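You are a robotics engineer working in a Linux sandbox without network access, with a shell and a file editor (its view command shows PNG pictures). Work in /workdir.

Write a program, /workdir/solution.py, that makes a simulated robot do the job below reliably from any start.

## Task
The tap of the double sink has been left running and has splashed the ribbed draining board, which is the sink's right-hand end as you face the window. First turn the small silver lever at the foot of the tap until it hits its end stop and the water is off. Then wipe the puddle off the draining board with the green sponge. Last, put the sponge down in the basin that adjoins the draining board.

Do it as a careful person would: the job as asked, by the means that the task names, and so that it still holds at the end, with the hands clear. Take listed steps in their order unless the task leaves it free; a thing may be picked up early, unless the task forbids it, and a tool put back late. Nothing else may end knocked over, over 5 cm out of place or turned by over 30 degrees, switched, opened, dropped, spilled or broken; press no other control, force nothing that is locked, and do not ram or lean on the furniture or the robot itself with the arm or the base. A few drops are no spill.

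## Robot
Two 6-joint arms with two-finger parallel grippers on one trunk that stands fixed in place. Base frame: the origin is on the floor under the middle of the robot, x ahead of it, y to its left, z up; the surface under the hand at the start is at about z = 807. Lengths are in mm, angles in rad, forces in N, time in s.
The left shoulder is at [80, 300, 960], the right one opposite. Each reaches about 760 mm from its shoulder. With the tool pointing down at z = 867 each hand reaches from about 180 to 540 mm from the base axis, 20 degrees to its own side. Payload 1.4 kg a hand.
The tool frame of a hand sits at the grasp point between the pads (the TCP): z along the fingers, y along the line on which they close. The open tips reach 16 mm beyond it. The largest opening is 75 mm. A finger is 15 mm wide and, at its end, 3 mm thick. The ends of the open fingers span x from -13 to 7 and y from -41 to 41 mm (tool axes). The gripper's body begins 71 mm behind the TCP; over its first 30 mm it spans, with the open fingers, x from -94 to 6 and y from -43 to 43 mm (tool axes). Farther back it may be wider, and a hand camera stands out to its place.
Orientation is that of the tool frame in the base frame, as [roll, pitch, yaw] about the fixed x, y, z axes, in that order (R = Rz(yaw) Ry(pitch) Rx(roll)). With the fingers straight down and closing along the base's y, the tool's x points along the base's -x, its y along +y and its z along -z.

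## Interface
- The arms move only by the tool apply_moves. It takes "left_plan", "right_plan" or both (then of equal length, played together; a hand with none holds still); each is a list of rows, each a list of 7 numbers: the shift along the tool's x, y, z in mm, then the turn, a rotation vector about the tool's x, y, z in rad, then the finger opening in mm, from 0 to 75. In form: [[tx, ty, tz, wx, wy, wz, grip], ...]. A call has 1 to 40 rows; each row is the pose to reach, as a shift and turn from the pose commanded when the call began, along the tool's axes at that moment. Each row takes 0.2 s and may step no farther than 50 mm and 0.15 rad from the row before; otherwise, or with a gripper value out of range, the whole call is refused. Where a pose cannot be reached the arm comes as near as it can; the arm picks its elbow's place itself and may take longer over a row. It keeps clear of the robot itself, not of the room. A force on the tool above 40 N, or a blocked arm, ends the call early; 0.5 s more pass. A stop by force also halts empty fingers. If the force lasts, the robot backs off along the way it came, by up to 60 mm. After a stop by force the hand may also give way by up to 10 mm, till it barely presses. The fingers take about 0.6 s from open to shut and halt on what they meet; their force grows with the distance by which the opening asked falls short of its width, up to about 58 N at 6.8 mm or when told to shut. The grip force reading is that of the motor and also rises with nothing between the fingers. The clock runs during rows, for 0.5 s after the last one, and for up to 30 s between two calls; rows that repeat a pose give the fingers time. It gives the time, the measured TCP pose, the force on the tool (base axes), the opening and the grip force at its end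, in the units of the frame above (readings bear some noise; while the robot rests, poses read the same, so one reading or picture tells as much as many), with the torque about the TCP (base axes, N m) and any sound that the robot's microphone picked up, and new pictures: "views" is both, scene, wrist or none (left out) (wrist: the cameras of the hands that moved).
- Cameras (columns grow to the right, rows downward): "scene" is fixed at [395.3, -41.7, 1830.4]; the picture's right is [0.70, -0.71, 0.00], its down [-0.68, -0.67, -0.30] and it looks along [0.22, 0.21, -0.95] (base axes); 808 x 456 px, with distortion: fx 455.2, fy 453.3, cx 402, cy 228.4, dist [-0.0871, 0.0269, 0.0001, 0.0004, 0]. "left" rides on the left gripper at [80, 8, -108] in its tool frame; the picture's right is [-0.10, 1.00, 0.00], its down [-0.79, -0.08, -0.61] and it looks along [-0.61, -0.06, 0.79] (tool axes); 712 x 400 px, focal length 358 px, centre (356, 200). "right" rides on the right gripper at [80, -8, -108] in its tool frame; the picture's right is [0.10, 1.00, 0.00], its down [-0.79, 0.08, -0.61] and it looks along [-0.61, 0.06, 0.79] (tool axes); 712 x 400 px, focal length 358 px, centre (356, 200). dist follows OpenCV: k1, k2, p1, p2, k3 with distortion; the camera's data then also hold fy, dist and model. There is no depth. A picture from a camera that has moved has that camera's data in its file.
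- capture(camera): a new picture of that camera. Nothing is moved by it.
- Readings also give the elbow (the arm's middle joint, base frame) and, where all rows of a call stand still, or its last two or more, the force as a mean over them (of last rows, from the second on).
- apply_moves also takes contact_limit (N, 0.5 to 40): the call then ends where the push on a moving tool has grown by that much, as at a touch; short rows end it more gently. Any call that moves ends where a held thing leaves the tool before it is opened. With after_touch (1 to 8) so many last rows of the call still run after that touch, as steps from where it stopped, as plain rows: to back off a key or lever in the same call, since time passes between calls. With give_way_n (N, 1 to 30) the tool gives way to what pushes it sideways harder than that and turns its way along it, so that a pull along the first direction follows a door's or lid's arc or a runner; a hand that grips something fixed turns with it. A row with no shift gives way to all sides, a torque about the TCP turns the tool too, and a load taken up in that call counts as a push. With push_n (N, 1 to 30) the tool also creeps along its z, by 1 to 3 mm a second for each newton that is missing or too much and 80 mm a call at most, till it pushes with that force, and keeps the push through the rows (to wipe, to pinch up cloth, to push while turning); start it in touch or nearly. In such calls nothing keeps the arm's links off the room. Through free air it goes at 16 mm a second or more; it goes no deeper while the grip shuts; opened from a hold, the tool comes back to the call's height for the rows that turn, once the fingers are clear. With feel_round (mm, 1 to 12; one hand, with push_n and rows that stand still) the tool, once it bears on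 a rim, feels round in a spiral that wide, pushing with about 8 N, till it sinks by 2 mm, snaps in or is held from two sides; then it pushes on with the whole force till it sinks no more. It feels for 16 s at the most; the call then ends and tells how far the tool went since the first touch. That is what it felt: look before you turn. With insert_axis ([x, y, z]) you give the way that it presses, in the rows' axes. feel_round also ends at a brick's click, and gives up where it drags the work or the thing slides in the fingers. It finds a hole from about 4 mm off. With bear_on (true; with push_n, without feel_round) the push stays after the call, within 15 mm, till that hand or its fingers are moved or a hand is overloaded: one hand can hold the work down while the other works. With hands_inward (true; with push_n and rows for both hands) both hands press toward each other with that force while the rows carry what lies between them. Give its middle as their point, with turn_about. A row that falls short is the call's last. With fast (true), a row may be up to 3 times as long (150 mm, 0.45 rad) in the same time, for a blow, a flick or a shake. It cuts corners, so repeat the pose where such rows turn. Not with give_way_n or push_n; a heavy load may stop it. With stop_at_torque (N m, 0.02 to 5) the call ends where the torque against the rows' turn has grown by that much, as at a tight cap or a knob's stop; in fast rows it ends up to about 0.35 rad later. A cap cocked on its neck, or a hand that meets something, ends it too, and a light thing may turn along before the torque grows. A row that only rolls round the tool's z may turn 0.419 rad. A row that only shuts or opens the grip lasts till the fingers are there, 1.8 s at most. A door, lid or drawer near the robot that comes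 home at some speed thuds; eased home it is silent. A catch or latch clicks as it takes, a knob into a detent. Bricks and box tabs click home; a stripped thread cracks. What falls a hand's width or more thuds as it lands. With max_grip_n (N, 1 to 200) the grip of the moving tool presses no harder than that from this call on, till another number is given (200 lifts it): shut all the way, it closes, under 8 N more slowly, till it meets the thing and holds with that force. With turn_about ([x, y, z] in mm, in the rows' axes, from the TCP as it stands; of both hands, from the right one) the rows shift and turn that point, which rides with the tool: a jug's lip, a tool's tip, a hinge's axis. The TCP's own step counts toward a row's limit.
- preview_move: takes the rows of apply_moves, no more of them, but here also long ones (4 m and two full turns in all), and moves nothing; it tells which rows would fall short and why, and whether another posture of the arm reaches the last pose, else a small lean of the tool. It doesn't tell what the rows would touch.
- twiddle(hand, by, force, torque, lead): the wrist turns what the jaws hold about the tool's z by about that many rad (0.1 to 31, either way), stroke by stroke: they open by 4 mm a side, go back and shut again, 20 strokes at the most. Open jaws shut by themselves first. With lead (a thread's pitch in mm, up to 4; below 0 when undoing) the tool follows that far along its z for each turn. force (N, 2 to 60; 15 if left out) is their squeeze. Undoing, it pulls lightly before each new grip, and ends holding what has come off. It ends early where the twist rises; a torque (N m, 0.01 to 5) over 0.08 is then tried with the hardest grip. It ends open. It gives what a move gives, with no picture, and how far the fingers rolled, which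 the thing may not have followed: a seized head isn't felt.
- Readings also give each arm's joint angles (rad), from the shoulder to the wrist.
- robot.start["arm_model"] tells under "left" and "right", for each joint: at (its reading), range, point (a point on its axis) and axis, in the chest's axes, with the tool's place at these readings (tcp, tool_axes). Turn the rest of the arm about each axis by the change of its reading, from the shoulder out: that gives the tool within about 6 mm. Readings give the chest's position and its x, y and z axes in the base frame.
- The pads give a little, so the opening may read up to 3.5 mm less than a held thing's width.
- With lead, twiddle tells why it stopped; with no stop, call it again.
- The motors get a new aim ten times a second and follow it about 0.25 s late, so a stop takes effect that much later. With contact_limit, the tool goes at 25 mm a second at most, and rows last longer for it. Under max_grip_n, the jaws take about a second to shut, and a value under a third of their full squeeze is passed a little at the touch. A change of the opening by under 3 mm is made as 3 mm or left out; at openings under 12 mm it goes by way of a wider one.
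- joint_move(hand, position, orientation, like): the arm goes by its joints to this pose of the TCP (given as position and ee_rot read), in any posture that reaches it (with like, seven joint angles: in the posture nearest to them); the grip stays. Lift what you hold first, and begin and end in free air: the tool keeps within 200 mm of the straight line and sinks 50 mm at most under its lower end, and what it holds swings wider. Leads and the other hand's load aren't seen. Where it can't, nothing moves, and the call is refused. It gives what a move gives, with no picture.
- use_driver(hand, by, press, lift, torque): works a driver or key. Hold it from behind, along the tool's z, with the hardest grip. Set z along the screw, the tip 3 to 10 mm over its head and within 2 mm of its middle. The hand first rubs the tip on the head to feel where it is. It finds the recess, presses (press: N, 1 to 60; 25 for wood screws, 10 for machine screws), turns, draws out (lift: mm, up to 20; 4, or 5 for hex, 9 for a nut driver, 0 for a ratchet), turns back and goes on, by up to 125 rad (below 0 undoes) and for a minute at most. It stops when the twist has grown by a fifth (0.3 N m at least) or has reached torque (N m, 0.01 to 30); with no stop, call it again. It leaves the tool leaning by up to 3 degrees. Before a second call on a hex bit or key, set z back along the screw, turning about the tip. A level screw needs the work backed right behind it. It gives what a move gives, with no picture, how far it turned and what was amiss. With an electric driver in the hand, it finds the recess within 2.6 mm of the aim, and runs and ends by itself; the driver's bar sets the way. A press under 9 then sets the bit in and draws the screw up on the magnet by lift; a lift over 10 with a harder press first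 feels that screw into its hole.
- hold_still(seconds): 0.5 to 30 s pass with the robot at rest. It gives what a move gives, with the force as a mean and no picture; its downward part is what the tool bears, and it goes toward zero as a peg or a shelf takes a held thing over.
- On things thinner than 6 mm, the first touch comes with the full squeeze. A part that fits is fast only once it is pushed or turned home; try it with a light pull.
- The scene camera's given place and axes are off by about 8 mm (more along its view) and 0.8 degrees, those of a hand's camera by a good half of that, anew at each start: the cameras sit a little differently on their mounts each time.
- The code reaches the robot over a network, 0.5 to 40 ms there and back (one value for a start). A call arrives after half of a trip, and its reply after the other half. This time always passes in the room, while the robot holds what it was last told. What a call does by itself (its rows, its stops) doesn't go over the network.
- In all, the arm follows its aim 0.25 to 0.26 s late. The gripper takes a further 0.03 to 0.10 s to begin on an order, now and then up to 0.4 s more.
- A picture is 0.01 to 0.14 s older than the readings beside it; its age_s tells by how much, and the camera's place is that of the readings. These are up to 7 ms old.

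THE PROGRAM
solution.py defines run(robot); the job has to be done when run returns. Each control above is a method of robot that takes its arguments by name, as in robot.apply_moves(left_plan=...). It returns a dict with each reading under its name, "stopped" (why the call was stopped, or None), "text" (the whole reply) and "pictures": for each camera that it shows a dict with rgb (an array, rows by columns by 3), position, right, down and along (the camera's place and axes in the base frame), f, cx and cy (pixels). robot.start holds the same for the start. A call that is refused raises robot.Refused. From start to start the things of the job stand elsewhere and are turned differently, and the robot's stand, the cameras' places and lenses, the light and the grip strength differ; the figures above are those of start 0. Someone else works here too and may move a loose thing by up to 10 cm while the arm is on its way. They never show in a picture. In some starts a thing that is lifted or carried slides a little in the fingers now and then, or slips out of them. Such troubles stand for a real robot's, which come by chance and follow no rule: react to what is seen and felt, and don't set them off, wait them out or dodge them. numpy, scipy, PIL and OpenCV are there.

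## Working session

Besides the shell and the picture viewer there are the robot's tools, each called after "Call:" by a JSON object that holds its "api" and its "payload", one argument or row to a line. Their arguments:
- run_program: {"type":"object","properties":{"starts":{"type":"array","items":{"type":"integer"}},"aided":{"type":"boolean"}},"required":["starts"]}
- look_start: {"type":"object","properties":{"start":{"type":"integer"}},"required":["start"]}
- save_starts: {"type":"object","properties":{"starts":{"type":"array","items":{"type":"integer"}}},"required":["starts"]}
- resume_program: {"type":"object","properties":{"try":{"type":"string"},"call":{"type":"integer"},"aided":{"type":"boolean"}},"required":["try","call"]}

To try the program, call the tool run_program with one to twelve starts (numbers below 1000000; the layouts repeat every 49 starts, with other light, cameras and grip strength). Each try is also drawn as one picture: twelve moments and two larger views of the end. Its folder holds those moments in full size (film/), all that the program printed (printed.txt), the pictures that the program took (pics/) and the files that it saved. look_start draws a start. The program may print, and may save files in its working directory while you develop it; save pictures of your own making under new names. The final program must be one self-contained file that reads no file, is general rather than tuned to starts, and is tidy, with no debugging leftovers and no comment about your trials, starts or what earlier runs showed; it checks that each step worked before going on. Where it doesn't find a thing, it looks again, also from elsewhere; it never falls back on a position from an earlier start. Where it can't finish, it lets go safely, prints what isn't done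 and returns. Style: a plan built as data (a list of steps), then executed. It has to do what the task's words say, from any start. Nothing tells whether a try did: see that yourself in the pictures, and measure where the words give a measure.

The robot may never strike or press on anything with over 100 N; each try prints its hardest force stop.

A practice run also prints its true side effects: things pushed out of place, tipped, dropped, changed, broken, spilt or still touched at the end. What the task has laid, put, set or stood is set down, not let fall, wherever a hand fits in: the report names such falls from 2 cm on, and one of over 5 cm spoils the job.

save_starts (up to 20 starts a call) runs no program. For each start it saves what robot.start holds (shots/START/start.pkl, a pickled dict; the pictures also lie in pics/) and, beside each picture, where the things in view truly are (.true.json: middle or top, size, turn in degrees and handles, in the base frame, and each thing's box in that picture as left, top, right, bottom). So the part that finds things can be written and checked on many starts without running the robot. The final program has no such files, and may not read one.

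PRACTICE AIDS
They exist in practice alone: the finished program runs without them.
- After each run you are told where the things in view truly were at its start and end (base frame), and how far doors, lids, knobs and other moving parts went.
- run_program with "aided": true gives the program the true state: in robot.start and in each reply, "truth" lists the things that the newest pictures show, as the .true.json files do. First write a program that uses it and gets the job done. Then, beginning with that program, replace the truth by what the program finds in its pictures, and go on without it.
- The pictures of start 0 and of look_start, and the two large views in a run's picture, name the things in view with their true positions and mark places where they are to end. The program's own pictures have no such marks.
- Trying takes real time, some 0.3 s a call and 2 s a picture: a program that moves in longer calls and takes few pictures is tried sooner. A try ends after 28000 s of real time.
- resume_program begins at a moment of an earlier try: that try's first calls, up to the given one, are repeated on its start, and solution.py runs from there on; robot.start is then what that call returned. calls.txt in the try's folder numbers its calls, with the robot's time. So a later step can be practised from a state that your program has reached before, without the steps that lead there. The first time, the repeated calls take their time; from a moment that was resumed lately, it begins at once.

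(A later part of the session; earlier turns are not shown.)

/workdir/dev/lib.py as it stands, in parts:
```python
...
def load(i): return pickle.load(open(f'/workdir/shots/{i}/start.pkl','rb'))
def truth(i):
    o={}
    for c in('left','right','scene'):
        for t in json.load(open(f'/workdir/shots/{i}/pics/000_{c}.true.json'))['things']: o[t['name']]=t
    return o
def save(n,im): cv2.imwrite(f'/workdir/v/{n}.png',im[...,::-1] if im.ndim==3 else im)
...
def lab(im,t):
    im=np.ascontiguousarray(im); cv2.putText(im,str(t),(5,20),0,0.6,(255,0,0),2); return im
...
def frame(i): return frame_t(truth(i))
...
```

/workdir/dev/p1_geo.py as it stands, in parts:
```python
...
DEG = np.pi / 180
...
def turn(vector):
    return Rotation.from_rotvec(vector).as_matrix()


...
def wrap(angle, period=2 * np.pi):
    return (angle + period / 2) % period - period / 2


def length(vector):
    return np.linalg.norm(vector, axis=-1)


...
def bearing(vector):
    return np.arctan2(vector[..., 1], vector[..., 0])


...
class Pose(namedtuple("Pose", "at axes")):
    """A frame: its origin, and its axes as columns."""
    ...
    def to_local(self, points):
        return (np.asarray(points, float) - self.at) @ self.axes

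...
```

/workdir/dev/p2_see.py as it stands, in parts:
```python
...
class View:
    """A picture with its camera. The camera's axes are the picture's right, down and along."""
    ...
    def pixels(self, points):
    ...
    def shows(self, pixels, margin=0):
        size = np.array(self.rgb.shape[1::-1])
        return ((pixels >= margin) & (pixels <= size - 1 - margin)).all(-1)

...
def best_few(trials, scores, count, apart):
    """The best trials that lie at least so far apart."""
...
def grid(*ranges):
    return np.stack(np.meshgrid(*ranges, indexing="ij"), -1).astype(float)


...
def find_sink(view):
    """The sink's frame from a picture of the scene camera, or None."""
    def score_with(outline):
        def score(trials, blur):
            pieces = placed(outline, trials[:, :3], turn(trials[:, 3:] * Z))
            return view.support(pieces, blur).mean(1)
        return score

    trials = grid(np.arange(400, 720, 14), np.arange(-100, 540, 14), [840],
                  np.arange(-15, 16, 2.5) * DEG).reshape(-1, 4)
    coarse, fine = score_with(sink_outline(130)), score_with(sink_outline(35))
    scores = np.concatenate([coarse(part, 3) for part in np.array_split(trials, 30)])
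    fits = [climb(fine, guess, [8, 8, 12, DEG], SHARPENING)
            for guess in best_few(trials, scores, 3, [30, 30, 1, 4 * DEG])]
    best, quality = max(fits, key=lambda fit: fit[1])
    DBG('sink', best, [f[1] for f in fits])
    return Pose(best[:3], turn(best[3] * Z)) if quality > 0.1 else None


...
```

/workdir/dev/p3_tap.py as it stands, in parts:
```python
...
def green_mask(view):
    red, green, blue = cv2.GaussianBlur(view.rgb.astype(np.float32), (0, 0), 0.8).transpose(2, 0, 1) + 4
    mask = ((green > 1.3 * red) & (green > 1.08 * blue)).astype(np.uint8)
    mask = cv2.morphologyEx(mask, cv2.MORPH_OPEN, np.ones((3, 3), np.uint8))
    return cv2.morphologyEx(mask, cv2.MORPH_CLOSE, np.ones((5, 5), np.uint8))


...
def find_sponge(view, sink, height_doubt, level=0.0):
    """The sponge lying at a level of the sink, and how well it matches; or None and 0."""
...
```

```bash
cd /workdir/dev && cat p3_tap.py p4_arm.py dbg.py x2.py
```

```text
def finger_cover(view, tool, opening, margin=5):
    """The part of a hand camera's picture that the gripper itself fills."""
    cover = np.zeros(view.rgb.shape[:2], np.uint8)
    parts = [[(5, 2, 16), (-5, 0, 16), (-19, 0, -1), (-27, 0, -12), (6.5, 7, -12), (6.5, 0, 10)],
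             [(6.5, 7, -12), (6.5, 0, -12), (-27, 0, -12), (-60, 0, -60), (6.5, 23, -49), (6.5, 23, -75)]]
    shapes = [(np.array(part) + opening / 2 * Y) * [1, side, 1] for part in parts for side in (1, -1)]
    shapes.append(list(product((6.5, -40), (-62, 62), (-61, -85))))
    for shape in shapes:
        corners = np.rint(view.pixels(tool.to_world(shape))).astype(np.int32)
        cv2.fillConvexPoly(cover, cv2.convexHull(corners), 1)
    return cv2.dilate(cover, np.ones((2 * margin + 1,) * 2, np.uint8)) > 0


def find_lean(view, sink, doubt):
    """The turn that sets a hand's camera right: most long straight edges run along the sink's axes."""
    grey = cv2.cvtColor((16 * np.sqrt(view.rgb, dtype=float)).astype(np.uint8), cv2.COLOR_RGB2GRAY)
    lines = cv2.createLineSegmentDetector().detect(grey)[0]
    ends = np.zeros((0, 2, 2)) if lines is None else lines.reshape(-1, 2, 2)
    column, row = np.clip(ends.mean(1), 0, np.array(grey.shape[::-1]) - 1).astype(int).T
    sizes = length(ends[:, 1] - ends[:, 0])
    usable = (sizes > 30) & ~view.hidden[row, column]
    ends, sizes = ends[usable], sizes[usable]
    rays = unit(np.insert((ends - view.centre) / view.focal, 2, 1, axis=-1)) @ view.camera.axes.T
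    normals = unit(np.cross(rays[:, 0], rays[:, 1]))
    foreshortening = np.sqrt(1.01 - (unit(rays.sum(1)) @ sink.axes) ** 2)

    def score(trials, blur):
        misses = (np.abs(normals @ turn(-trials) @ sink.axes) / foreshortening).min(-1)
        tolerance = blur * (0.4 * DEG + 0.6 / sizes)
        return (sizes / (1 + (misses / tolerance) ** 2)).sum(1) - 12 * length(trials / doubt) ** 2

    best, quality = climb(score, np.zeros(3), [doubt] * 3, SHARPENING, 400)
    DBG('lean', best / DEG, quality, sizes.sum())
    return best


def tap_outline(eye):
    """The edges of the tap without its lever, as seen from a point (sink frame)."""
    def flanks(start, end, radius):
        aside = radius * unit(np.cross(end - start, start - eye))
        return [[start + aside, end + aside], [start - aside, end - aside]]

    def arc(centre, radius, across, half_angle):
        angles = np.linspace(-half_angle, half_angle, round(half_angle * radius / 2) + 1)[:, None]
        return centre + radius * (across * np.sin(angles) - X * np.cos(angles))

    shoulder, cap = TAP_FOOT + FOOT_HEIGHT * Z, LEVER_PIVOT - 9 * Y
    lines = (flanks(TAP_FOOT, shoulder, FOOT_RADIUS) + flanks(shoulder, shoulder + 70 * Z, SPOUT_RADIUS)
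             + flanks(cap, cap + 42 * Y, HUB_RADIUS)
             + [arc(cap, HUB_RADIUS, Z, np.pi), arc(LEVER_PIVOT + 11.5 * Y, HUB_RADIUS, Z, 1.3),
                arc(shoulder, FOOT_RADIUS, Y, 1.3), arc(TAP_FOOT, FOOT_RADIUS, Y, 1.3)])
    rim = [(BASIN_HALF_X, y, 0) for y in (-100, 100)]
    return np.concatenate([segments(line, 4) for line in lines] + [segments(rim, 12)])


def lever_outline():
    """The edges of the shut lever, about its pivot."""
    end = np.array([(-2 * LEVER_LENGTH, a * LEVER_WIDTH, b * LEVER_THICKNESS)
                    for a, b in ((1, 1), (1, -1), (-1, -1), (-1, 1), (1, 1))]) / 2
    edges = [segments([corner, [-17, *corner[1:]]], 4) for corner in end[1:4]]
    return np.concatenate(edges + [segments(end, 1.2)])


def find_tap(view, sink):
    """How far the tap is from where a hand's camera expects it, and its lever's angle; or None."""
    pivot = sink.to_world(LEVER_PIVOT)
    body, lever = tap_outline(sink.to_local(view.camera.at)) - LEVER_PIVOT, lever_outline()
    distance = length(pivot - view.camera.at)

    def score(trials, blur, lever_counts=True):
        origins, axes = pivot + trials[:, :3], turn(trials[:, 4:]) @ sink.axes
        total = view.support(placed(body, origins, axes), blur).sum(1)
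        if lever_counts:
            bar = placed(lever, origins, axes @ turn(trials[:, 3:4] * Y))
            clear_of_hub = bar[..., 0, 2] > origins[:, 2:] + HUB_RADIUS
            total += (view.support(bar, blur) * clear_of_hub).sum(1)
        return total / len(body) - 0.005 * length(trials[:, 4:] / (0.5 * DEG)) ** 2

    across = np.linspace(-1, 1, 61) * (40 + 0.08 * distance)
    shifts = grid(across, across, np.array([-0.07, 0, 0.07]) * distance).reshape(-1, 3)
    trials = np.pad(shifts @ view.camera.axes.T, ((0, 0), (0, 4)))
    scores = np.concatenate([score(part, 1.5, False) for part in np.array_split(trials, 20)])
    fits = []
    for guess in best_few(trials, scores, 4, 8):
        angles = guess + np.outer(np.arange(0, 60, 2) * DEG, np.eye(7)[3])
        guess = angles[score(angles, 1.5).argmax()]
        fits.append(climb(score, guess, [8, 4, 3, 2 * DEG] + [0.4 * DEG] * 3, SHARPENING[4:], 240))
    best, quality = max(fits, key=lambda fit: fit[1])
    DBG('tap', best[:3], best[3:] / DEG, [f[1] for f in fits], quality)
    return (best[:3], best[3]) if quality > 0.2 else None


def green_mask(view):
    red, green, blue = cv2.GaussianBlur(view.rgb.astype(np.float32), (0, 0), 0.8).transpose(2, 0, 1) + 4
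    mask = ((green > 1.3 * red) & (green > 1.08 * blue)).astype(np.uint8)
    mask = cv2.morphologyEx(mask, cv2.MORPH_OPEN, np.ones((3, 3), np.uint8))
    return cv2.morphologyEx(mask, cv2.MORPH_CLOSE, np.ones((5, 5), np.uint8))


def sponge_silhouette(view, sponge):
    x, y, z = SPONGE_SIZE / 2
    ring = rounded_rectangle((-x, x), (-y, y), 8, z)
    corners = view.pixels(sponge.to_world(np.vstack([ring, ring * [1, 1, -1]])))
    return corners[cv2.convexHull(corners.astype(np.float32), returnPoints=False)[:, 0]]


def fit_sponge(view, mask, guess, height_doubt):
    """The lying sponge whose silhouette best matches a mask, and the overlap of the two."""
    contours = cv2.findContours(mask, cv2.RETR_EXTERNAL, cv2.CHAIN_APPROX_NONE)[0]
    border = np.concatenate(contours)[:, 0]
    border = border[::len(border) // 200 + 1]
    free = view.shows(border, 2) & ~view.hidden[border[:, 1], border[:, 0]]

    def pose_of(change):
        return Pose(guess.at + change[:3], turn(change[3] * DEG * Z) @ guess.axes)

    def misfit(change):
        corners = sponge_silhouette(view, pose_of(change))
        normals = unit(np.roll(corners, -1, 0) - corners)[:, ::-1] * [1, -1]
        outside = (border @ normals.T - (corners * normals).sum(1)).max(1) + 0.5
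        return np.r_[np.where(free, outside, np.maximum(outside, 0)) / 2, change[:3] / [60, 60, height_doubt]]

    fits = [least_squares(misfit, [0.1, 0.1, 0.1, spin], loss="soft_l1", x_scale=10, max_nfev=40)
            for spin in (1, 45, 90, -45)]
    best = min(fits, key=lambda fit: fit.cost)
    sponge = pose_of(least_squares(misfit, best.x, loss="cauchy", max_nfev=20).x)
    drawn = cv2.fillConvexPoly(np.zeros_like(mask), np.rint(sponge_silhouette(view, sponge)).astype(np.int32), 1)
    return sponge, (drawn & mask)[~view.hidden].sum() / max((drawn | mask)[~view.hidden].sum(), 1)


def find_sponge(view, sink, height_doubt, level=0.0):
    """The sponge lying at a level of the sink, and how well it matches; or None and 0."""
    count, labels, stats, _ = cv2.connectedComponentsWithStats(green_mask(view))
    places = sink.to_world(grid(np.arange(*SINK_X, 4), np.arange(-650, 200, 4), [level + SPONGE_REST])[:, :, 0])
    pixels = view.pixels(places)
    column, row = np.rint(pixels * view.shows(pixels)[..., None]).astype(int).transpose(2, 0, 1)
    below = labels[row, column] * view.shows(pixels)
    areas = stats[:, cv2.CC_STAT_AREA] * (np.bincount(below.ravel(), minlength=count) > 20)
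    areas[0] = 0
    if areas.max() < 150:
        return None, 0.0
    mask = (labels == areas.argmax()).astype(np.uint8)
    middle = np.argwhere(mask).mean(0)[::-1]
    nearest = places.reshape(-1, 3)[length(pixels - middle).argmin()]
    return fit_sponge(view, mask, Pose(nearest, sink.axes), height_doubt)


# ---------------------------------------------------------------- the arms

Posture = namedtuple("Posture", "axes points margin")


def posture(side, pose):
    """The six joints' axes, a point on each, and how far (about mm) the arm stays from its limits."""
    base, centre, fingers = SHOULDER[side], pose.to_world(WRIST_IN_TOOL), pose.axes[:, 2]
    outward = unit((centre - base) * [1, 1, 0])
    across = np.array([-outward[1], outward[0], 0])

    def direction(angle):
        return np.sin(angle) * outward + np.cos(angle) * Z

    pitch = np.arctan2(fingers @ outward, fingers[2])
    swing = direction(pitch + np.pi / 2)
    shoulder, wrist = base + SHOULDER_LINK * outward, centre - WRIST_LINK * direction(pitch)
    span = length(wrist - shoulder)
    bend = np.arccos(np.clip((span ** 2 - UPPER_ARM ** 2 - FOREARM ** 2) / (2 * UPPER_ARM * FOREARM), -1, 1))
    lean = (np.arctan2((wrist - shoulder) @ outward, wrist[2] - shoulder[2])
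            - np.arctan2(FOREARM * np.sin(bend), UPPER_ARM + FOREARM * np.cos(bend)))
    roll = np.arctan2(swing @ pose.axes[:, 1], swing @ pose.axes[:, 0])
    spare = min(1.53 - abs(wrap(pitch - lean - bend)), 1.53 - abs(np.arcsin(fingers @ across)),
                2.05 - abs(roll), 2.8 - bend)
    return Posture(np.array([Z, across, across, across, swing, fingers]),
                   np.array([base, shoulder, shoulder + UPPER_ARM * direction(lean), wrist, centre, centre]),
                   min(UPPER_ARM + FOREARM - 3 - span, 100 * spare))


def bent(pose, joints, angles):
    """The tool's pose after each joint has turned on by its angle."""
    for bend, point in zip(turn(joints.axes * angles[:, None])[::-1], joints.points[::-1]):
        pose = Pose(point + bend @ (pose.at - point), bend @ pose.axes)
    return pose


class Arm:
    """One arm, moved by poses in the room.

    The hand is not quite where the motors say. What its camera finds out about that is kept as
    slack in the three wrist joints and an offset; they turn a pose as read into one in the room.
    """

    def __init__(self, robot, side):
        self.robot, self.side = robot, side
        self.slack, self.offset = np.zeros(3), np.zeros(3)
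        self.mount = None
        self._note(robot.start)
        self.sent, self.grip = self.read, OPEN

    def _note(self, reply):
        angles = reply[f"{self.side}_ee_rot"]
        self.read = Pose(np.array(reply[f"{self.side}_position"], float),
                         Rotation.from_euler("xyz", angles).as_matrix())
        self.force = np.array(reply[f"{self.side}_contact_force"], float)
        self.opening = reply[f"{self.side}_opening"]

    def in_room(self, pose):
        return bent(pose, posture(self.side, pose), np.r_[0, 0, 0, self.slack]).shifted(self.offset)

    def command_for(self, pose):
        command = pose
        for _ in range(2):
            command = pose.carrying(self.in_room(command).inverse().carrying(command))
        return command

    @property
    def pose(self):
        return self.in_room(self.read)

    @property
    def aim(self):
        return self.in_room(self.sent)

    def margin(self, *poses):
        return min(posture(self.side, self.command_for(pose)).margin for pose in poses)

    def pressing(self, pose, force):
        """The aim with which the soft joints, held back at the pose, exert this force there."""
        joints = posture(self.side, self._within_reach(self.command_for(pose)))
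        torques = np.cross(joints.axes, pose.at - self.offset - joints.points) @ force
        return bent(pose.shifted(-self.offset), joints, torques / JOINT_STIFFNESS).shifted(self.offset)

    def picture(self):
        reply = self.robot.capture(camera=self.side)
        DBG_TRUTH(reply)
        return reply["pictures"][self.side]

    def look(self, sink, doubt=1.5 * DEG):
        """A view from the hand's camera, after its straight edges have corrected the wrist's slack."""
        view = View(self.picture(), self.pose.carrying(self.mount))
        view.hidden = finger_cover(view, self.pose, self.opening)
        if doubt:
            axes = posture(self.side, self.read).axes[3:]
            self.slack = self.slack + np.linalg.solve(axes.T, find_lean(view, sink, doubt))
            DBG('slack', self.slack / DEG)
            view.camera = self.pose.carrying(self.mount)
        DBG_VIEW(self, view)
        return view

    def move(self, *poses, grip=None, step=30.0, rest=1, **options):
        """Goes through the poses on straight lines. False if the robot stopped on the way."""
        self.grip = self.grip if grip is None else grip
        path, last = [], self.sent
        for goal in map(self.command_for, poses):
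            rows = max(length(goal.at - last.at) / step, length(turn_between(last.axes, goal.axes)) / 0.11)
            path += [last.toward(goal, share) for share in np.linspace(0, 1, int(rows) + 2)[1:]]
            last = goal
        path = [self._within_reach(pose) for pose in path + [last] * rest]
        for first in range(0, len(path), 40):
            part = path[first:first + 40]
            local = [self.sent.inverse().carrying(pose) for pose in part]
            plan = [np.r_[at, Rotation.from_matrix(axes).as_rotvec(), self.grip].tolist() for at, axes in local]
            reply = self.robot.apply_moves(**{f"{self.side}_plan": plan}, **options)
            self._note(reply)
            self.sent = self._stop_on([self.sent] + part) if reply["stopped"] else part[-1]
            DBG_MOVE(self, reply)
            if reply["stopped"]:
                return False
        return True

    def settle(self, pose, within=1.5):
        """Takes out the lag that the joints' friction leaves after a move in free air."""
        for _ in range(3):
            lag = pose.at - self.pose.at
            if length(lag) < within or length(lag) > 25:
                return
            self.move(self.aim.shifted(lag))

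    def _stop_on(self, path):
        """After a stop, the command lies on the path, as far along as the tool got."""
        places = [a.toward(b, share) for a, b in zip(path, path[1:]) for share in np.linspace(0, 1, 9)]
        return min(places, key=lambda place: length(place.at - self.read.at)
                   + 20 * np.abs(place.axes - self.read.axes).max())

    def _within_reach(self, pose):
        """A row that fell short would lose track of the command, so it is drawn in beforehand."""
        inward = unit((SHOULDER[self.side] - pose.at) * [1, 1, 0])
        for distance in range(30):
            if posture(self.side, pose.shifted(distance * inward)).margin > 0:
                if distance: DBG('  drawn in', distance)
                return pose.shifted(distance * inward)
        raise Unfinished(f"the {self.side} arm can't reach a place on its way")


import pickle
np.set_printoptions(precision=1, suppress=True, linewidth=200)
DBG_N=[0]; DBG_T={}
def DBG(*a):
    with open('log.txt','a') as f: print(*[round(float(x),3) if isinstance(x,(float,np.floating)) else [round(float(y),2) for y in x] if isinstance(x,list) else x for x in a],file=f)
def DBG_TRUTH(r):
    for t in r.get('truth') or []:
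        s=None
        if t['name']=='tap lever': s=t['now']
        if t['name']=='sponge':
            k=np.array(t['corners']); e=sorted([k[1]-k[0],k[2]-k[1]],key=lambda v:np.hypot(*v[:2])); s=(t['centre'],round(wrap(bearing(e[1]),np.pi)/DEG),t['top_z'],[round(np.hypot(*v[:2])) for v in e])
        if s is not None and DBG_T.get(t['name'])!=s: DBG_T[t['name']]=s; DBG('  TRUE',t['name'],s)
def DBG_MOVE(a,r):
    extra=[l for l in r['text'].split('\n') if not l.startswith(('left','right','chest','clock','stopped'))]
    DBG(f"  [{r['clock']:.0f}s] {a.side[0]} at",a.pose.at,'lag',a.read.at-a.sent.at,'F',a.force,'g',round(a.grip),a.opening,r[a.side+'_grip_force'],'m%.0f'%posture(a.side,a.sent).margin,(r['stopped'] or '')[:90],*extra)
def DBG_VIEW(a,v):
    DBG_N[0]+=1; DBG('  view',DBG_N[0],a.side if a else 'scene')
    pickle.dump(dict(rgb=v.rgb,f=v.focal[0],fy=v.focal[1],cx=v.centre[0],cy=v.centre[1],dist=v.distortion,camera=tuple(v.camera),**(dict(side=a.side,pose=tuple(a.pose),read=tuple(a.read),mount=tuple(a.mount),opening=a.opening) if a else dict(side='scene')),sink=DBG_N[1:]),open(f'view{DBG_N[0]:03d}.pkl','wb'))
def scene(robot):
    r=robot.capture(camera='scene'); DBG_TRUTH(r); v=View(r['pictures']['scene']); DBG_VIEW(None,v); return v
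def run(robot):
    S=find_sink(View(robot.start['pictures']['scene'])); DBG_N.append(tuple(S))
    L=Arm(robot,'left'); R=Arm(robot,'right')
    for a in(L,R): a.mount=find_camera_mount(robot.start['pictures'][a.side],a.read)
    P=lambda x,y,z,h,t,r=0:S.carrying(Pose(np.array([x,y,z],float),hand_axes(h*DEG,t*DEG,r*DEG)))
    L.move(L.aim.shifted(40*Z),P(-70,-10,110,10,55),P(20,0,100,20,62),grip=0)
    sh,ang=find_tap(L.look(S,4*DEG),S); L.offset-=sh
    L.move(P(135,45,90,20,68)); sh,ang=find_tap(L.look(S),S); L.offset-=sh
    ax=hand_axes(20*DEG,86*DEG)
    def on(a): return S.carrying(Pose(LEVER_PIVOT+turn(a*Y)@[-LEVER_LENGTH,0,LEVER_THICKNESS/2]-ax@[6.5,0,-10],ax))
    top=on(LEVER_TRAVEL).shifted(14*Z)
    L.move(top.shifted(-55*top.axes[:,2]),top,step=15); L.settle(top); L.look(S,0)
    trim=L.aim.at-top.at; z=L.aim.at[2]
    for k in range(16):
        z-=8; h=L.pose.at[2]-on(0).at[2]
        a=np.arcsin(np.clip((h-6)/LEVER_LENGTH,0,np.sin(LEVER_TRAVEL))); p=on(a).shifted(trim); p.at[2]=z
        L.move(p,step=4,rest=0); DBG('h',L.pose.at[2]-on(0).at[2],turn_between(L.sent.axes,L.read.axes)/DEG)
        if k%2: L.look(S,0)
    L.move(L.pose.shifted(25*Z),step=10)
    L.move(P(120,45,90,20,68)); L.look(S); L.move(P(20,0,100,20,62)); L.look(S); L.move(P(-100,50,110,10,55))
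    R.move(R.aim.shifted(40*Z),Pose(np.array([400,-380,980.]),hand_axes(0,60*DEG))); R.look(S,4*DEG)
    sp,q=find_sponge(scene(robot),S,1); DBG('scene sponge',sp.at,sp.heading/DEG,q)
    def G(sp): return Pose(sp.at+3*Z,hand_axes(wrap(sp.heading,np.pi),30*DEG))
    for up in(70,40):
        R.move(G(sp).shifted(up*Z)); s2,q=find_sponge(R.look(S),S,15); DBG('hand sponge',s2.at,s2.heading/DEG,q); R.offset+=sp.at-s2.at; sp=Pose(sp.at,s2.axes)
    R.move(G(sp).shifted(35*Z)); R.settle(G(sp).shifted(35*Z)); R.move(R.aim.shifted(-35*Z),step=8); R.look(S,0)
    for g in(56,50,44): R.move(grip=g,rest=2); R.look(S,0)
    R.move(R.aim.shifted(40*Z)); R.look(S,0)
    W=lambda x,y,z:Pose(S.to_world([x,y,SPONGE_REST+3+z]),hand_axes(20*DEG,30*DEG))
    R.move(W(-100,-340,40)); 
    for z in (8,0,-6,-12): R.move(W(-100,-340,z),step=6)
    R.look(S,0)
    R.move(W(-100,-225,-12),step=10); R.look(S,0); R.move(W(-100,-340,-12),step=10); R.move(W(-100,-340,50)); R.look(S,0); R.move(W(-150,-480,60)); scene(robot)
```

```bash
cd /workdir/dev && cat lib.py env.py mv.py mos.py t1.py; ls ../runs; ls ../shots | head -70 | tr '\n' ' '; cat ../shots/0/pics/*scene*.true.json | head -c 3000
```

```text
import pickle,json,numpy as np,cv2
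def load(i): return pickle.load(open(f'/workdir/shots/{i}/start.pkl','rb'))
def truth(i):
    o={}
    for c in('left','right','scene'):
        for t in json.load(open(f'/workdir/shots/{i}/pics/000_{c}.true.json'))['things']: o[t['name']]=t
    return o
def save(n,im): cv2.imwrite(f'/workdir/v/{n}.png',im[...,::-1] if im.ndim==3 else im)
def grid(ims,n):
    ims=list(ims)
    while len(ims)%n: ims.append(np.zeros_like(ims[0]))
    return np.vstack([np.hstack(ims[i:i+n]) for i in range(0,len(ims),n)])
def lab(im,t):
    im=np.ascontiguousarray(im); cv2.putText(im,str(t),(5,20),0,0.6,(255,0,0),2); return im
def Rz(a): return np.array([[np.cos(a),-np.sin(a),0],[np.sin(a),np.cos(a),0],[0,0,1]])
def project(p,P):
    P=np.asarray(P,float); d=P-np.asarray(p['position'])
    z=d@np.asarray(p['along']); x=d@np.asarray(p['right'])/z; y=d@np.asarray(p['down'])/z
    if 'dist' in p:
        k1,k2,p1,p2,k3=p['dist']; r=x*x+y*y; g=1+k1*r+k2*r*r+k3*r**3
        x,y=x*g+2*p1*x*y+p2*(r+2*x*x),y*g+p1*(r+2*y*y)+2*p2*x*y
    return np.stack([p['f']*x+p['cx'],p.get('fy',p['f'])*y+p['cy']],-1)
def ray(p,uv):
    K=np.array([[p['f'],0,p['cx']],[0,p.get('fy',p['f']),p['cy']],[0,0,1]])
    x,y=cv2.undistortPoints(np.array([[uv]],float),K,np.array(p.get('dist',np.zeros(5)),float))[0,0]
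    d=np.asarray(p['along'])+x*np.asarray(p['right'])+y*np.asarray(p['down']); return d/np.linalg.norm(d)
A0=None
def frame_t(t):
    s=np.array(t['right sink']['top']); pv=np.array(t['tap lever']['pivot']); d=pv-s
    yaw=np.arctan2(d[1],d[0])-np.arctan2(98,261.8)
    return s+[0,0,165],yaw
def frame(i): return frame_t(truth(i))
def rectify(p,o,yaw,z=0,xr=(-280,380),yr=(-560,760),s=2):
    xs=np.arange(xr[1],xr[0],-s); ys=np.arange(yr[1],yr[0],-s)
    X,Y=np.meshgrid(xs,ys,indexing='ij'); P=np.stack([X,Y,0*X+z],-1)@Rz(yaw).T+o
    uv=project(p,P).astype(np.float32)
    return cv2.remap(p['rgb'],uv[...,0],uv[...,1],cv2.INTER_CUBIC)
import glob
def pic(pat):
    f=sorted(glob.glob('/workdir/runs/'+pat+'.png'))[-1]; return picf(f)
def picf(f):
    p=json.load(open(f[:-4]+'.json')) if glob.glob(f[:-4]+'.json') else json.load(open(f.rsplit('/',1)[0]+'/000_'+f.rsplit('_',1)[1][:-4]+'.json'))
    p={k:(np.array(v) if isinstance(v,list) else v) for k,v in p.items()}
    p['rgb']=cv2.imread(f)[...,::-1].copy(); return p
def zoom(im,x,y,w,h,k):
    z=cv2.resize(im[y:y+h,x:x+w],None,fx=k,fy=k,interpolation=cv2.INTER_CUBIC)
    for a in range(-(-x//20)*20,x+w,20): cv2.line(z,((a-x)*k+k//2,0),((a-x)*k+k//2,8),(255,255,0)); cv2.putText(z,str(a),((a-x)*k-8,20),0,.4,(255,255,0))
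    for a in range(-(-y//20)*20,y+h,20): cv2.line(z,(0,(a-y)*k+k//2),(8,(a-y)*k+k//2),(255,255,0)); cv2.putText(z,str(a),(10,(a-y)*k+6),0,.4,(255,255,0))
    return z
def views(pat): return [(f,pickle.load(open(f,'rb'))) for f in sorted(glob.glob('/workdir/runs/'+pat,recursive=True))]
from lib import *
import lib,time,sys
exec(''.join(open(f).read() for f in sorted(glob.glob('/workdir/dev/p[0-9]*.py')))+open('/workdir/dev/dbg.py').read())
def DBG(*a): print(*[np.round(x,3) if isinstance(x,(float,list,np.floating)) else x for x in a])
def mkview(d):
    v=View(d,Pose(*d['camera']))
    if 'pose' in d: v.tool=Pose(*d['pose']); v.hidden=finger_cover(v,v.tool,d['opening'])
    if d['sink']: v.sink=Pose(*d['sink'][0])
    return v
def draw(v,pieces,x,y,w,k):
    x=int(np.clip(x,0,v.rgb.shape[1]-w)); y=int(np.clip(y,0,v.rgb.shape[0]-w))
    z=zoom(v.rgb,x,y,w,w,k)
    for a,b in ((v.pixels(pieces)-[x,y]+.5)*k).astype(int): cv2.line(z,a,(a+b)//2,(255,0,0))
    return z
def tapdraw(v,r,w=220,k=2):
    sh,ang=r; S=v.sink; v.camera=v.camera.shifted(-sh)
    M=S.to_world(np.concatenate([tap_outline(S.to_local(v.camera.at)),lever_outline()@turn(ang*Y).T+LEVER_PIVOT])); c=v.pixels(S.to_world(LEVER_PIVOT))
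    return draw(v,M,c[0]-80,c[1]-70,w,k)
def level(v):
    R=find_lean(v,v.sink); t=Pose(v.tool.at,R@v.tool.axes); v.camera=t.carrying(v.tool.inverse().carrying(v.camera)); v.tool=t
import sys
from lib import *
n=int(sys.argv[1]); w=min(712,1800//n); V=[x for a in sys.argv[2:] for x in views(a+'.pkl')]
save('a',grid([lab(cv2.resize(v['rgb'],(w,w*400//712),interpolation=3),f.split('/')[3].split('start')[-1]+':'+f[-7:-4]) for f,v in V],n))
import sys,glob
from lib import *
fs=[f for a in sys.argv[3:] for f in sorted(glob.glob('/workdir/runs/'+a))]
n=int(sys.argv[2]); w=min(712,1800//n)
save(sys.argv[1],grid([lab(cv2.resize(cv2.imread(f)[...,::-1],(w,w*400//712),interpolation=cv2.INTER_AREA),f.split('/')[3].split('_')[-1]+' '+f.split('/')[-1][:-4]) for f in fs],n))
from lib import *
import lib,time
exec(open('p1_geo.py').read()+open('p2_see.py').read()+open('dbg.py').read())
log=[]
DBG=lambda *a:log.append(a)
for i in range(60):
    d=load(i); o,yaw=frame(i); t=time.time(); log.clear()
    s=find_sink(View(d['pictures']['scene'])); t=time.time()-t
    for c in('left','right'): find_camera_mount(d['pictures'][c],Pose(np.array(d[c+'_position']),Rotation.from_euler('xyz',d[c+'_ee_rot']).as_matrix()))
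    print(i,(s.at-o).round(),round((s.heading-yaw)/DEG,1),np.array(log[0][2]),'%.1fs'%t,*[(f'{l[1].round(1)} {l[3]:.2f}') for l in log[1:]])
002_start1
005_start0
006_start0
006_start1
006_start23
006_start36
006_start44
006_start47
007_start35
0 1 10 11 12 13 14 15 16 17 18 19 2 20 21 22 23 24 25 26 27 28 29 3 30 31 32 33 34 35 36 37 38 39 4 40 41 42 43 44 45 46 47 48 49 5 50 51 52 53 54 55 56 57 58 59 6 7 8 9 {"time_s": 0.0, "things": [{"name": "tap lever", "centre": [792.0, 312.0, 897.0], "handles": [[756.0, 310.0, 939.0]], "moves": "turns", "axis": [-0.03, 1.0, 0.0], "pivot": [804.0, 315.0, 882.0], "now": 50.0, "shut_open": [0.0, 50.0], "box": [405, 125, 433, 142]}, {"name": "sponge", "centre": [653.0, -34.0, 853.0], "corners": [[690.0, -74.0, 866.0], [704.0, -16.0, 840.0], [617.0, 6.0, 840.0], [603.0, -52.0, 854.0]], "top_z": 869.0, "box": [467, 260, 520, 309]}, {"name": "right sink", "top": [546.0, 208.0, 672.0], "size": [350.0, 295.0], "yaw": -178.0}, {"name": "swivel spout", "centre": [721.0, 345.0, 1087.0], "handles": [[694.0, 338.0, 1152.0]], "moves": "turns", "axis": [0.0, 0.0, 1.0], "pivot": [803.0, 365.0, 917.0], "now": 0.0, "shut_open": [-50.0, 30.0], "box": [340, 59, 414, 169]}, {"name": "soap bar", "centre": [808.0, 200.0, 850.0], "size": [40.0, 60.0, 18.0], "yaw": -173.0, "tilt": 0, "foot_top_z": [841.0, 859.0], "box": [447, 157, 476, 182]}, {"name": "soap dish", "centre": [808.0, 200.0, 845.0], "size": [100.0, 122.0, 16.0], "yaw": -178.0, "tilt": 0, "foot_top_z": [837.0, 853.0], "box": [437, 147, 486, 191]}]}
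```

View /workdir/start0/pics/000_scene.png

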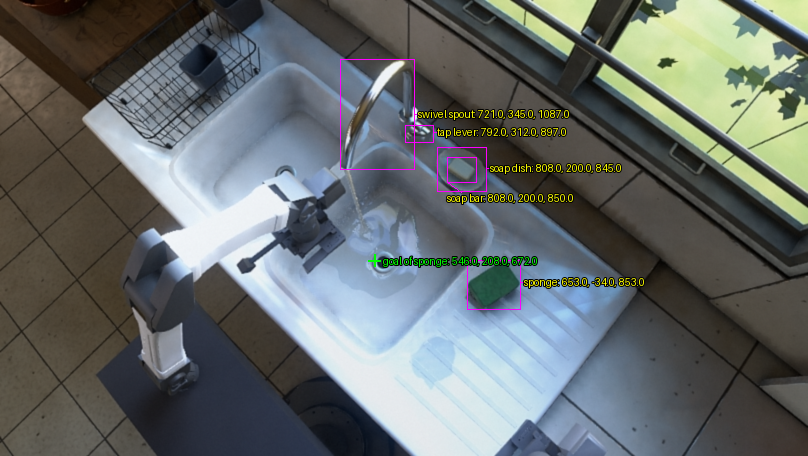

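```bash
cd /workdir && cat runs/007_start35/log.txt | cut -c1-170 | head -90; ls runs/007_start35 | head -20; nproc
```

```text
sink [583.1 252.4 852.7   0.1] [0.3, 0.15, 0.19]
mount [-6.9 -2.1  5.3] [-0.3  0.1 -0. ] 0.605
mount [ 3.8 -0.7 -0.2] [ 0.   0.  -0.1] 0.627
  [7s] l at [598.3 252.8 952.4] lag [-4.7 -1.7 -0.3] F [-5.5  1.7 -1. ] g 0 0.0 45.1 m94 
  TRUE tap lever 50.0
  TRUE sponge ([552.0, -151.0, 859.0], 23, 875.0, [60, 90])
lean [-2.3 -1.3  0.7] 5820.438 7915.929
slack [-0.5  0.6 -2.4]
  view 1 left
tap [ 14.8 -20.8  -9.6] [48.9  0.1  0.1 -0.2] [0.46, 0.47, 0.3, 0.28] 0.467
  [10s] l at [713.3 310.6 948.2] lag [ 0.6 -0.7  5.5] F [-9.4  0.4  0. ] g 0 0.0 45.0 m39 
lean [-0.   0.1  0.2] 7215.887 9268.733
slack [-0.4  0.3 -2.6]
  view 2 left
tap [-0.4  0.4  0.2] [50.4  0.3  0.  -0. ] [0.47, 0.47, 0.29, 0.47] 0.474
  [14s] l at [784.  372.4 996.8] lag [-2.4 -0.6  6.7] F [-7.5  0.   0. ] g 0 0.0 44.6 m6 
  [15s] l at [786.6 373.  989.9] lag [-2.3 -0.5  6.6] F [-12.4   0.4   0.1] g 0 0.0 44.8 m4 
  view 3 left
  [16s] l at [787.8 372.3 987.4] lag [-1.1 -1.2 12.1] F [-7.6  0.4  1.9] g 0 0.0 45.1 m5 
h 80.677 [-0.3 -0.9 -0.1]
  [17s] l at [788.9 372.1 981.8] lag [ 0.  -1.4 14.5] F [ 0.9 -0.1  2.1] g 0 0.0 45.0 m6 
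h 75.08 [-0.3 -1.  -0. ]
  view 4 left
  [18s] l at [790.2 372.3 980. ] lag [ 3.  -1.1 20.7] F [ 4.4 -1.   2. ] g 0 0.0 45.0 m9 
h 73.328 [-0.3 -2.6 -0. ]
  [19s] l at [790.6 372.1 980.7] lag [ 5.5 -1.1 29.3] F [10.6  0.   1.4] g 0 0.0 45.1 m12 
h 73.992 [-0.4 -4.8 -0.1]
  TRUE tap lever 49.9
  view 5 left
  [20s] l at [790.8 372.1 979.6] lag [ 5.  -1.1 36.2] F [-1.7 -0.8  3.1] g 0 0.0 45.2 m11 
h 72.9 [-0.3 -5.  -0.1]
  [22s] l at [790.9 371.9 979.7] lag [ 6.3 -1.2 44.3] F [2.5 0.3 3.5] g 0 0.0 45.1 m13 
h 73.035 [-0.4 -6.3  0. ]
  TRUE tap lever 49.8
  view 6 left
  [23s] l at [790.9 371.9 979.6] lag [ 6.1 -1.2 52.1] F [ 0.8 -0.2  4.6] g 0 0.0 44.9 m13 
h 72.855 [-0.4 -7.   0. ]
  [24s] l at [791.1 371.5 979.7] lag [ 6.6 -1.6 60.2] F [ 6.7 -0.3  5.3] g 0 0.0 45.5 m14 
h 72.987 [-0.5 -8.1 -0. ]
  view 7 left
  [25s] l at [791.  372.6 978.8] lag [ 6.4 -0.5 67.3] F [-14.5  -0.1   6.2] g 0 0.0 45.0 m14 
h 72.108 [-0.4 -9.   0. ]
  [26s] l at [791.6 372.5 979.5] lag [ 7.9 -0.5 76. ] F [-1.4 -0.8  7.1] g 0 0.0 44.9 m15 
h 72.834 [ -0.4 -10.1   0.1]
  TRUE tap lever 49.7
  view 8 left
  [28s] l at [792.1 372.8 979.5] lag [ 7.6 -0.3 83.9] F [-13.4  -0.3   7.5] g 0 0.0 44.9 m14 
h 72.768 [ -0.3 -11.5   0.3]
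  [29s] l at [793.3 372.8 979.9] lag [ 9.  -0.3 92.3] F [-5.7  0.5  7.3] g 0 0.0 45.3 m14 
h 73.194 [ -0.3 -12.6   0.5]
  view 9 left
  [30s] l at [794.2 373.  980. ] lag [  9.4  -0.1 100.4] F [-11.7   0.    9.5] g 0 0.0 45.2 m13 
h 73.323 [ -0.3 -13.8   0.6]
  [31s] l at [794.9 374.5 980.1] lag [ 10.    1.3 108.4] F [-15.5   0.    9.7] g 0 0.0 44.8 m12 
h 73.354 [ -0.3 -15.1   0.8]
  view 10 left
  [32s] l at [795.5 374.1 980.8] lag [ 10.7   0.9 117.1] F [-11.8   0.6   9.7] g 0 0.0 45.0 m11 
h 74.082 [ -0.2 -16.4   1. ]
  [33s] l at [797.4 375.  981.8] lag [ 11.8   1.8 126.1] F [-1.9 -1.2  9. ] g 0 0.0 44.4 m10 
h 75.1 [ -0.1 -17.4   1.2]
  TRUE tap lever 50.0
  view 11 left
  [37s] l at [797.4 374.2 999. ] lag [ 0.  -0.8 -7.8] F [-12.7   1.   -0.3] g 0 0.0 45.1 m7 
  [39s] l at [696.9 313.1 932.7] lag [-0.9  3.4 -9.9] F [-3.   1.1 -2. ] g 0 0.0 44.7 m54 
  TRUE tap lever 46.7
lean [0.1 0.1 0.2] 6600.309 8895.501
slack [-0.3  0.1 -2.6]
  view 12 left
  [41s] l at [606.  251.6 947.8] lag [ 3.  -2.9 -4.9] F [ 3.5 -1.  -1. ] g 0 0.0 45.1 m91 
lean [-0.  -0.1 -0.2] 6099.341 8404.55
slack [-0.4  0.3 -2.5]
  view 13 left
  [43s] l at [479.5 291.4 961.3] lag [ 1.1 -0.3 -1.4] F [ 7.  -1.6  0.4] g 0 0.0 45.0 m92 
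  [46s] r at [ 400.5 -378.8  980.2] lag [0.5 1.2 0.2] F [ 3.7 -2.6  2.2] g 75 74.9 0.0 m60 
lean [ 1.7 -0.3 -2. ] 4698.607 6617.016
slack [-0.4  0.8  2.7]
  view 14 right
  view 15 scene
scene sponge [ 552.9 -137.4  870. ] 59.959 0.589
  [49s] r at [ 552.3 -139.4  949. ] lag [-0.5 -2.   6. ] F [-8.1 -2.4 -1.6] g 75 74.9 0.0 m21 
lean [-1.4 -0.1  0.1] 4578.888 5802.325
slack [0. 2. 2.]
  view 16 right
hand sponge [ 554.5 -155.6  859.6] 21.443 0.954
  [52s] r at [ 553.4 -140.6  907.3] lag [ 0.5 -3.2 -5.6] F [6.3 0.9 1. ] g 75 74.9 0.0 m62 
lean [ 0.4 -0.1  0.3] 4884.572 6160.162
slack [-0.1  1.6  1.9]
  view 17 right
hand sponge [ 519.7 -150.7  854.2] 12.082 0.876
  [53s] r at [ 551.6 -139.5  903.1] lag [-1.3 -2.1 -4.8] F [ 7.3  0.8 -0.8] g 75 74.9 0.0 m78 
calls.txt
film
film.png
log.txt
pics
printed.txt
solution.py
view001.pkl
view002.pkl
view003.pkl
view004.pkl
view005.pkl
view006.pkl
view007.pkl
view008.pkl
view009.pkl
view010.pkl
view011.pkl
view012.pkl
view013.pkl
2
```

```bash
cd /workdir/dev && python - <<'E'
import re
s=open('p3_tap.py').read()
a=s.index('def green_mask'); b=s.index('def sponge_silhouette')
s=s[:a]+'''def green_mask(view):
    red, green, blue = cv2.GaussianBlur(view.rgb.astype(np.float32), (0, 0), 0.8).transpose(2, 0, 1) + 4
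    mask = (2 * green - red - blue > 0.2 * green) & (green > 1.02 * np.maximum(red, blue)) & (green < 225)
    mask = cv2.morphologyEx((mask & ~view.hidden).astype(np.uint8), cv2.MORPH_OPEN, np.ones((3, 3), np.uint8))
    return cv2.morphologyEx(mask, cv2.MORPH_CLOSE, np.ones((5, 5), np.uint8))


'''+s[b:]
s=s.replace("free = view.shows(border, 2) & ~view.hidden[border[:, 1], border[:, 0]]","beside_hidden = cv2.dilate(view.hidden.astype(np.uint8), np.ones((5, 5), np.uint8)) > 0\n    free = view.shows(border, 2) & ~beside_hidden[border[:, 1], border[:, 0]]")
open('p3_tap.py','w').write(s)
s=open('p2_see.py').read()
s=s.replace("best_few(trials, scores, 3, [30, 30, 1, 4 * DEG])","best_few(trials, scores, 6, [30, 30, 1, 4 * DEG])")
open('p2_see.py','w').write(s)
E
cat > t6.py <<'E'
from env import *
import os
DBG=lambda *a:None
if not os.path.exists('sinks.pkl'): pickle.dump({i:tuple(find_sink(View(load(i)['pictures']['scene']))) for i in range(60)},open('sinks.pkl','wb'))
SS=pickle.load(open('sinks.pkl','rb')); ims=[]; out=[]
for i in range(60):
    v=View(load(i)['pictures']['scene']); S=Pose(*SS[i]); o,yaw=frame(i); T=Pose(o,turn(yaw*Z)); t=truth(i).get('sponge')
    sp,q=find_sponge(v,S,1)
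    if t is None: out.append(f'{i} no truth {q:.2f}'); continue
    k=np.array(t['corners']); e=max([k[1]-k[0],k[2]-k[1]],key=lambda v:np.hypot(*v[:2]))
    c=v.pixels(t['centre']).astype(int); m=green_mask(v); im=v.rgb.copy()
    cv2.drawContours(im,cv2.findContours(m,0,1)[0],-1,(255,0,0))
    im=np.pad(im,((60,60),(60,60),(0,0)))[c[1]+15:c[1]+105,c[0]+15:c[0]+105]; ims.append(lab(cv2.resize(im,(150,150)),i))
    out.append(f'{i} None' if sp is None else f'{i} {(S.to_local(sp.at)-T.to_local(t["centre"])).round()[:2]} {wrap(sp.heading-S.heading-bearing(e)+yaw,np.pi)/DEG:.0f} q{q:.2f} s{length(S.at-o):.0f}')
print(' | '.join(out)); save('a',lib.grid(ims,12))
E
time python t6.py
```

```text
sink [554.5 184.4 847.1   0. ] [0.3 0.3 0.3 0.2 0.2 0.3]
sink [506.5 179.1 850.3   0.1] [0.2 0.2 0.2 0.2 0.2 0.1]
sink [568.1 112.9 835.4  -0.1] [0.3 0.3 0.2 0.3 0.1 0.2]
sink [568.6 305.1 852.1  -0.1] [0.2 0.2 0.2 0.2 0.2 0.1]
sink [562.8 195.9 851.5   0.1] [0.3 0.3 0.3 0.2 0.2 0.2]
sink [554.1 195.4 832.2  -0.1] [0.3 0.2 0.3 0.3 0.2 0.2]
sink [520.   76.9 828.5  -0.1] [0.2 0.1 0.2 0.1 0.2 0.2]
sink [576.3 234.1 842.1   0. ] [0.3 0.3 0.3 0.2 0.1 0.2]
sink [585.5 185.1 847.6  -0.1] [0.3 0.3 0.3 0.2 0.2 0.2]
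sink [588.1 171.7 846.7   0.1] [0.2 0.2 0.2 0.2 0.2 0.1]
sink [534.2 189.4 833.    0. ] [0.3 0.2 0.3 0.3 0.3 0.2]
sink [576.4 322.9 857.9  -0. ] [0.2 0.1 0.1 0.1 0.1 0.1]
sink [543.3 171.7 829.1   0.1] [0.3 0.3 0.2 0.3 0.2 0.2]
sink [558.4 203.4 826.1  -0.1] [0.3 0.3 0.2 0.3 0.2 0.3]
sink [567.9  77.8 825.4  -0.1] [0.3 0.2 0.2 0.3 0.2 0.3]
sink [560.4 131.  855.2   0. ] [0.3 0.3 0.2 0.3 0.3 0.2]
sink [551.6 265.3 840.6   0.1] [0.3 0.3 0.2 0.2 0.3 0.1]
sink [559.  203.9 843.4   0.1] [0.2 0.2 0.2 0.1 0.2 0.1]
sink [555.9 178.  815.    0.1] [0.3 0.2 0.3 0.3 0.3 0.2]
sink [569.4 211.1 846.2   0. ] [0.3 0.2 0.3 0.3 0.2 0.3]
sink [574.2 270.4 860.7  -0.1] [0.2 0.2 0.2 0.2 0.2 0.2]
sink [559.3 199.8 839.6   0. ] [0.3 0.2 0.3 0.2 0.1 0.1]
sink [487.6 185.7 835.3   0.1] [0.2 0.1 0.2 0.2 0.1 0.1]
sink [572.4 167.2 841.7  -0.1] [0.2 0.2 0.2 0.2 0.1 0.2]
sink [554.7 122.5 830.5   0. ] [0.3 0.3 0.2 0.3 0.2 0.3]
sink [569.1 130.1 863.   -0. ] [0.2 0.2 0.2 0.1 0.1 0.2]
sink [563.5 162.4 845.7   0.1] [0.2 0.2 0.2 0.2 0.1 0.2]
sink [564.8 152.7 870.1  -0. ] [0.3 0.3 0.2 0.3 0.2 0.3]
sink [545.9 211.8 849.   -0.1] [0.3 0.3 0.3 0.3 0.2 0.1]
sink [585.  151.3 833.4   0.1] [0.2 0.1 0.1 0.1 0.2 0.1]
sink [542.7  80.2 857.7   0. ] [0.3 0.2 0.3 0.2 0.3 0.3]
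sink [590.  206.8 858.4   0. ] [0.3 0.3 0.2 0.3 0.2 0.3]
sink [522.4 176.5 813.1   0. ] [0.3 0.3 0.3 0.3 0.2 0.3]
sink [565.7 132.9 833.5   0.1] [0.2 0.2 0.2 0.2 0.2 0.1]
sink [554.3 277.9 835.1   0.1] [0.3 0.3 0.2 0.2 0.3 0.3]
sink [583.1 252.4 852.7   0.1] [0.3 0.2 0.2 0.3 0.3 0.3]
sink [599.2 212.7 858.9  -0. ] [0.3 0.3 0.3 0.2 0.3 0.3]
sink [552.9 185.2 838.3   0.1] [0.3 0.3 0.3 0.2 0.3 0.3]
sink [551.1 202.3 845.    0. ] [0.3 0.3 0.2 0.3 0.3 0.2]
sink [582.5 212.9 845.2  -0.1] [0.3 0.2 0.3 0.3 0.3 0.3]
sink [545.2 157.  849.3   0. ] [0.3 0.2 0.3 0.3 0.2 0.2]
sink [559.6 231.  843.4  -0.1] [0.2 0.2 0.2 0.2 0.2 0.1]
sink [560.3 170.3 876.9   0.1] [0.2 0.1 0.2 0.2 0.2 0.1]
sink [571.9 160.8 850.2  -0. ] [0.3 0.2 0.3 0.2 0.3 0.3]
sink [546.1 378.3 850.4   0.1] [0.2 0.2 0.2 0.1 0.2 0.1]
sink [521.8 149.6 817.5   0.1] [0.3 0.3 0.3 0.3 0.2 0.2]
sink [575.1 104.8 840.9  -0. ] [0.3 0.3 0.3 0.3 0.3 0.2]
sink [533.5  62.9 841.5   0. ] [0.1 0.2 0.2 0.2 0.1 0.1]
sink [597.  165.8 851.1   0.1] [0.2 0.2 0.1 0.2 0.2 0.1]
sink [533.3 210.6 843.    0. ] [0.3 0.3 0.2 0.3 0.3 0.2]
sink [608.6 180.2 856.4   0.1] [0.2 0.1 0.2 0.2 0.2 0.1]
sink [533.9 153.  840.6  -0.1] [0.3 0.2 0.3 0.3 0.3 0.2]
sink [569.2 114.7 835.   -0.1] [0.2 0.2 0.1 0.2 0.2 0.2]
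sink [546.4 185.4 841.8   0.1] [0.3 0.2 0.3 0.2 0.2 0.2]
sink [552.6 212.3 861.1  -0. ] [0.3 0.3 0.3 0.3 0.3 0.2]
sink [517.6 105.1 834.2  -0.1] [0.2 0.2 0.2 0.1 0.2 0.2]
sink [592.3 214.5 825.    0. ] [0.3 0.3 0.2 0.2 0.3 0.2]
sink [573.5 173.6 823.   -0.1] [0.3 0.3 0.2 0.3 0.3 0.3]
sink [579.5 189.  847.    0.1] [0.3 0.3 0.2 0.1 0.3 0.2]
sink [519.8 195.  842.6   0. ] [0.3 0.3 0.2 0.3 0.2 0.3]
0 [0. 4.] -1 q0.97 s27 | 1 [-1. -1.] 0 q0.99 s22 | 2 [0. 1.] -1 q0.96 s13 | 3 [-35.  56.] -2 q0.89 s10 | 4 [-0.  0.] 2 q0.92 s15 | 5 [1. 1.] -1 q0.93 s19 | 6 [0. 1.] 1 q0.88 s26 | 7 [-1.  1.] -0 q0.97 s9 | 8 [-3.  1.] -1 q0.89 s17 | 9 [-2.  2.] -0 q0.95 s16 | 10 [-2.  0.] 1 q0.94 s20 | 11 [-3.  5.] -1 q0.94 s23 | 12 [1. 3.] 0 q0.96 s21 | 13 [-1.  1.] -0 q0.90 s18 | 14 [-0. -0.] 0 q0.94 s24 | 15 [-1. -2.] 1 q0.95 s18 | 16 [-1. -1.] -1 q0.88 s18 | 17 [ 0. -2.] -0 q0.97 s13 | 18 [-0.  1.] -1 q0.97 s22 | 19 [-0.  3.] 0 q0.98 s16 | 20 [-1. -7.] 0 q0.96 s19 | 21 [-2. -7.] -1 q0.98 s20 | 22 [-3. -8.] -1 q0.96 s22 | 23 [ -1. -10.] 0 q0.98 s26 | 24 [-1.  3.] -1 q0.97 s20 | 25 [-3.  1.] -0 q0.95 s21 | 26 [1. 6.] -0 q0.96 s23 | 27 [-1.  3.] 0 q0.91 s24 | 28 [-1.  3.] -0 q0.91 s9 | 29 [-0. -2.] 0 q0.94 s14 | 30 [-1.  1.] -1 q0.96 s13 | 31 [-2.  2.] 0 q0.94 s26 | 32 [ 0. -1.] 1 q0.86 s26 | 33 [-0.  2.] 1 q0.95 s14 | 34 [-2. -1.] -1 q0.95 s17 | 35 [ 1. -3.] -1 q0.82 s23 | 36 [ 1. -1.] -2 q0.77 s33 | 37 [-1. -1.] 2 q0.77 s20 | 38 [1. 4.] -1 q0.91 s8 | 39 [ 2. -1.] 1 q0.91 s13 | 40 [1. 1.] -1 q0.95 s18 | 41 [-1. -2.] -0 q0.84 s19 | 42 [-1.  1.] -0 q0.95 s29 | 43 [0. 2.] 0 q0.95 s15 | 44 [ -8. -21.] -1 q0.95 s21 | 45 [-0.  1.] -1 q0.90 s18 | 46 [-1.  1.] 0 q0.90 s3 | 47 [ 0. -0.] 2 q0.95 s11 | 48 [-0.  2.] -0 q0.98 s8 | 49 [-1.  1.] -0 q0.94 s14 | 50 [-1. -6.] -0 q0.96 s17 | 51 [-1.  4.] -0 q0.96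 s13 | 52 [-16. -10.] -14 q0.76 s12 | 53 [1. 1.] 1 q0.94 s10 | 54 [4. 2.] -1 q0.96 s14 | 55 [ 1. -1.] 1 q0.85 s3 | 56 [-0.  3.] 0 q0.91 s35 | 57 [-2.  2.] -1 q0.93 s21 | 58 [-0. -1.] 1 q0.87 s16 | 59 [-1. -1.] 0 q0.94 s14
real	3m11.261s
user	3m8.683s
sys	0m1.108s
```

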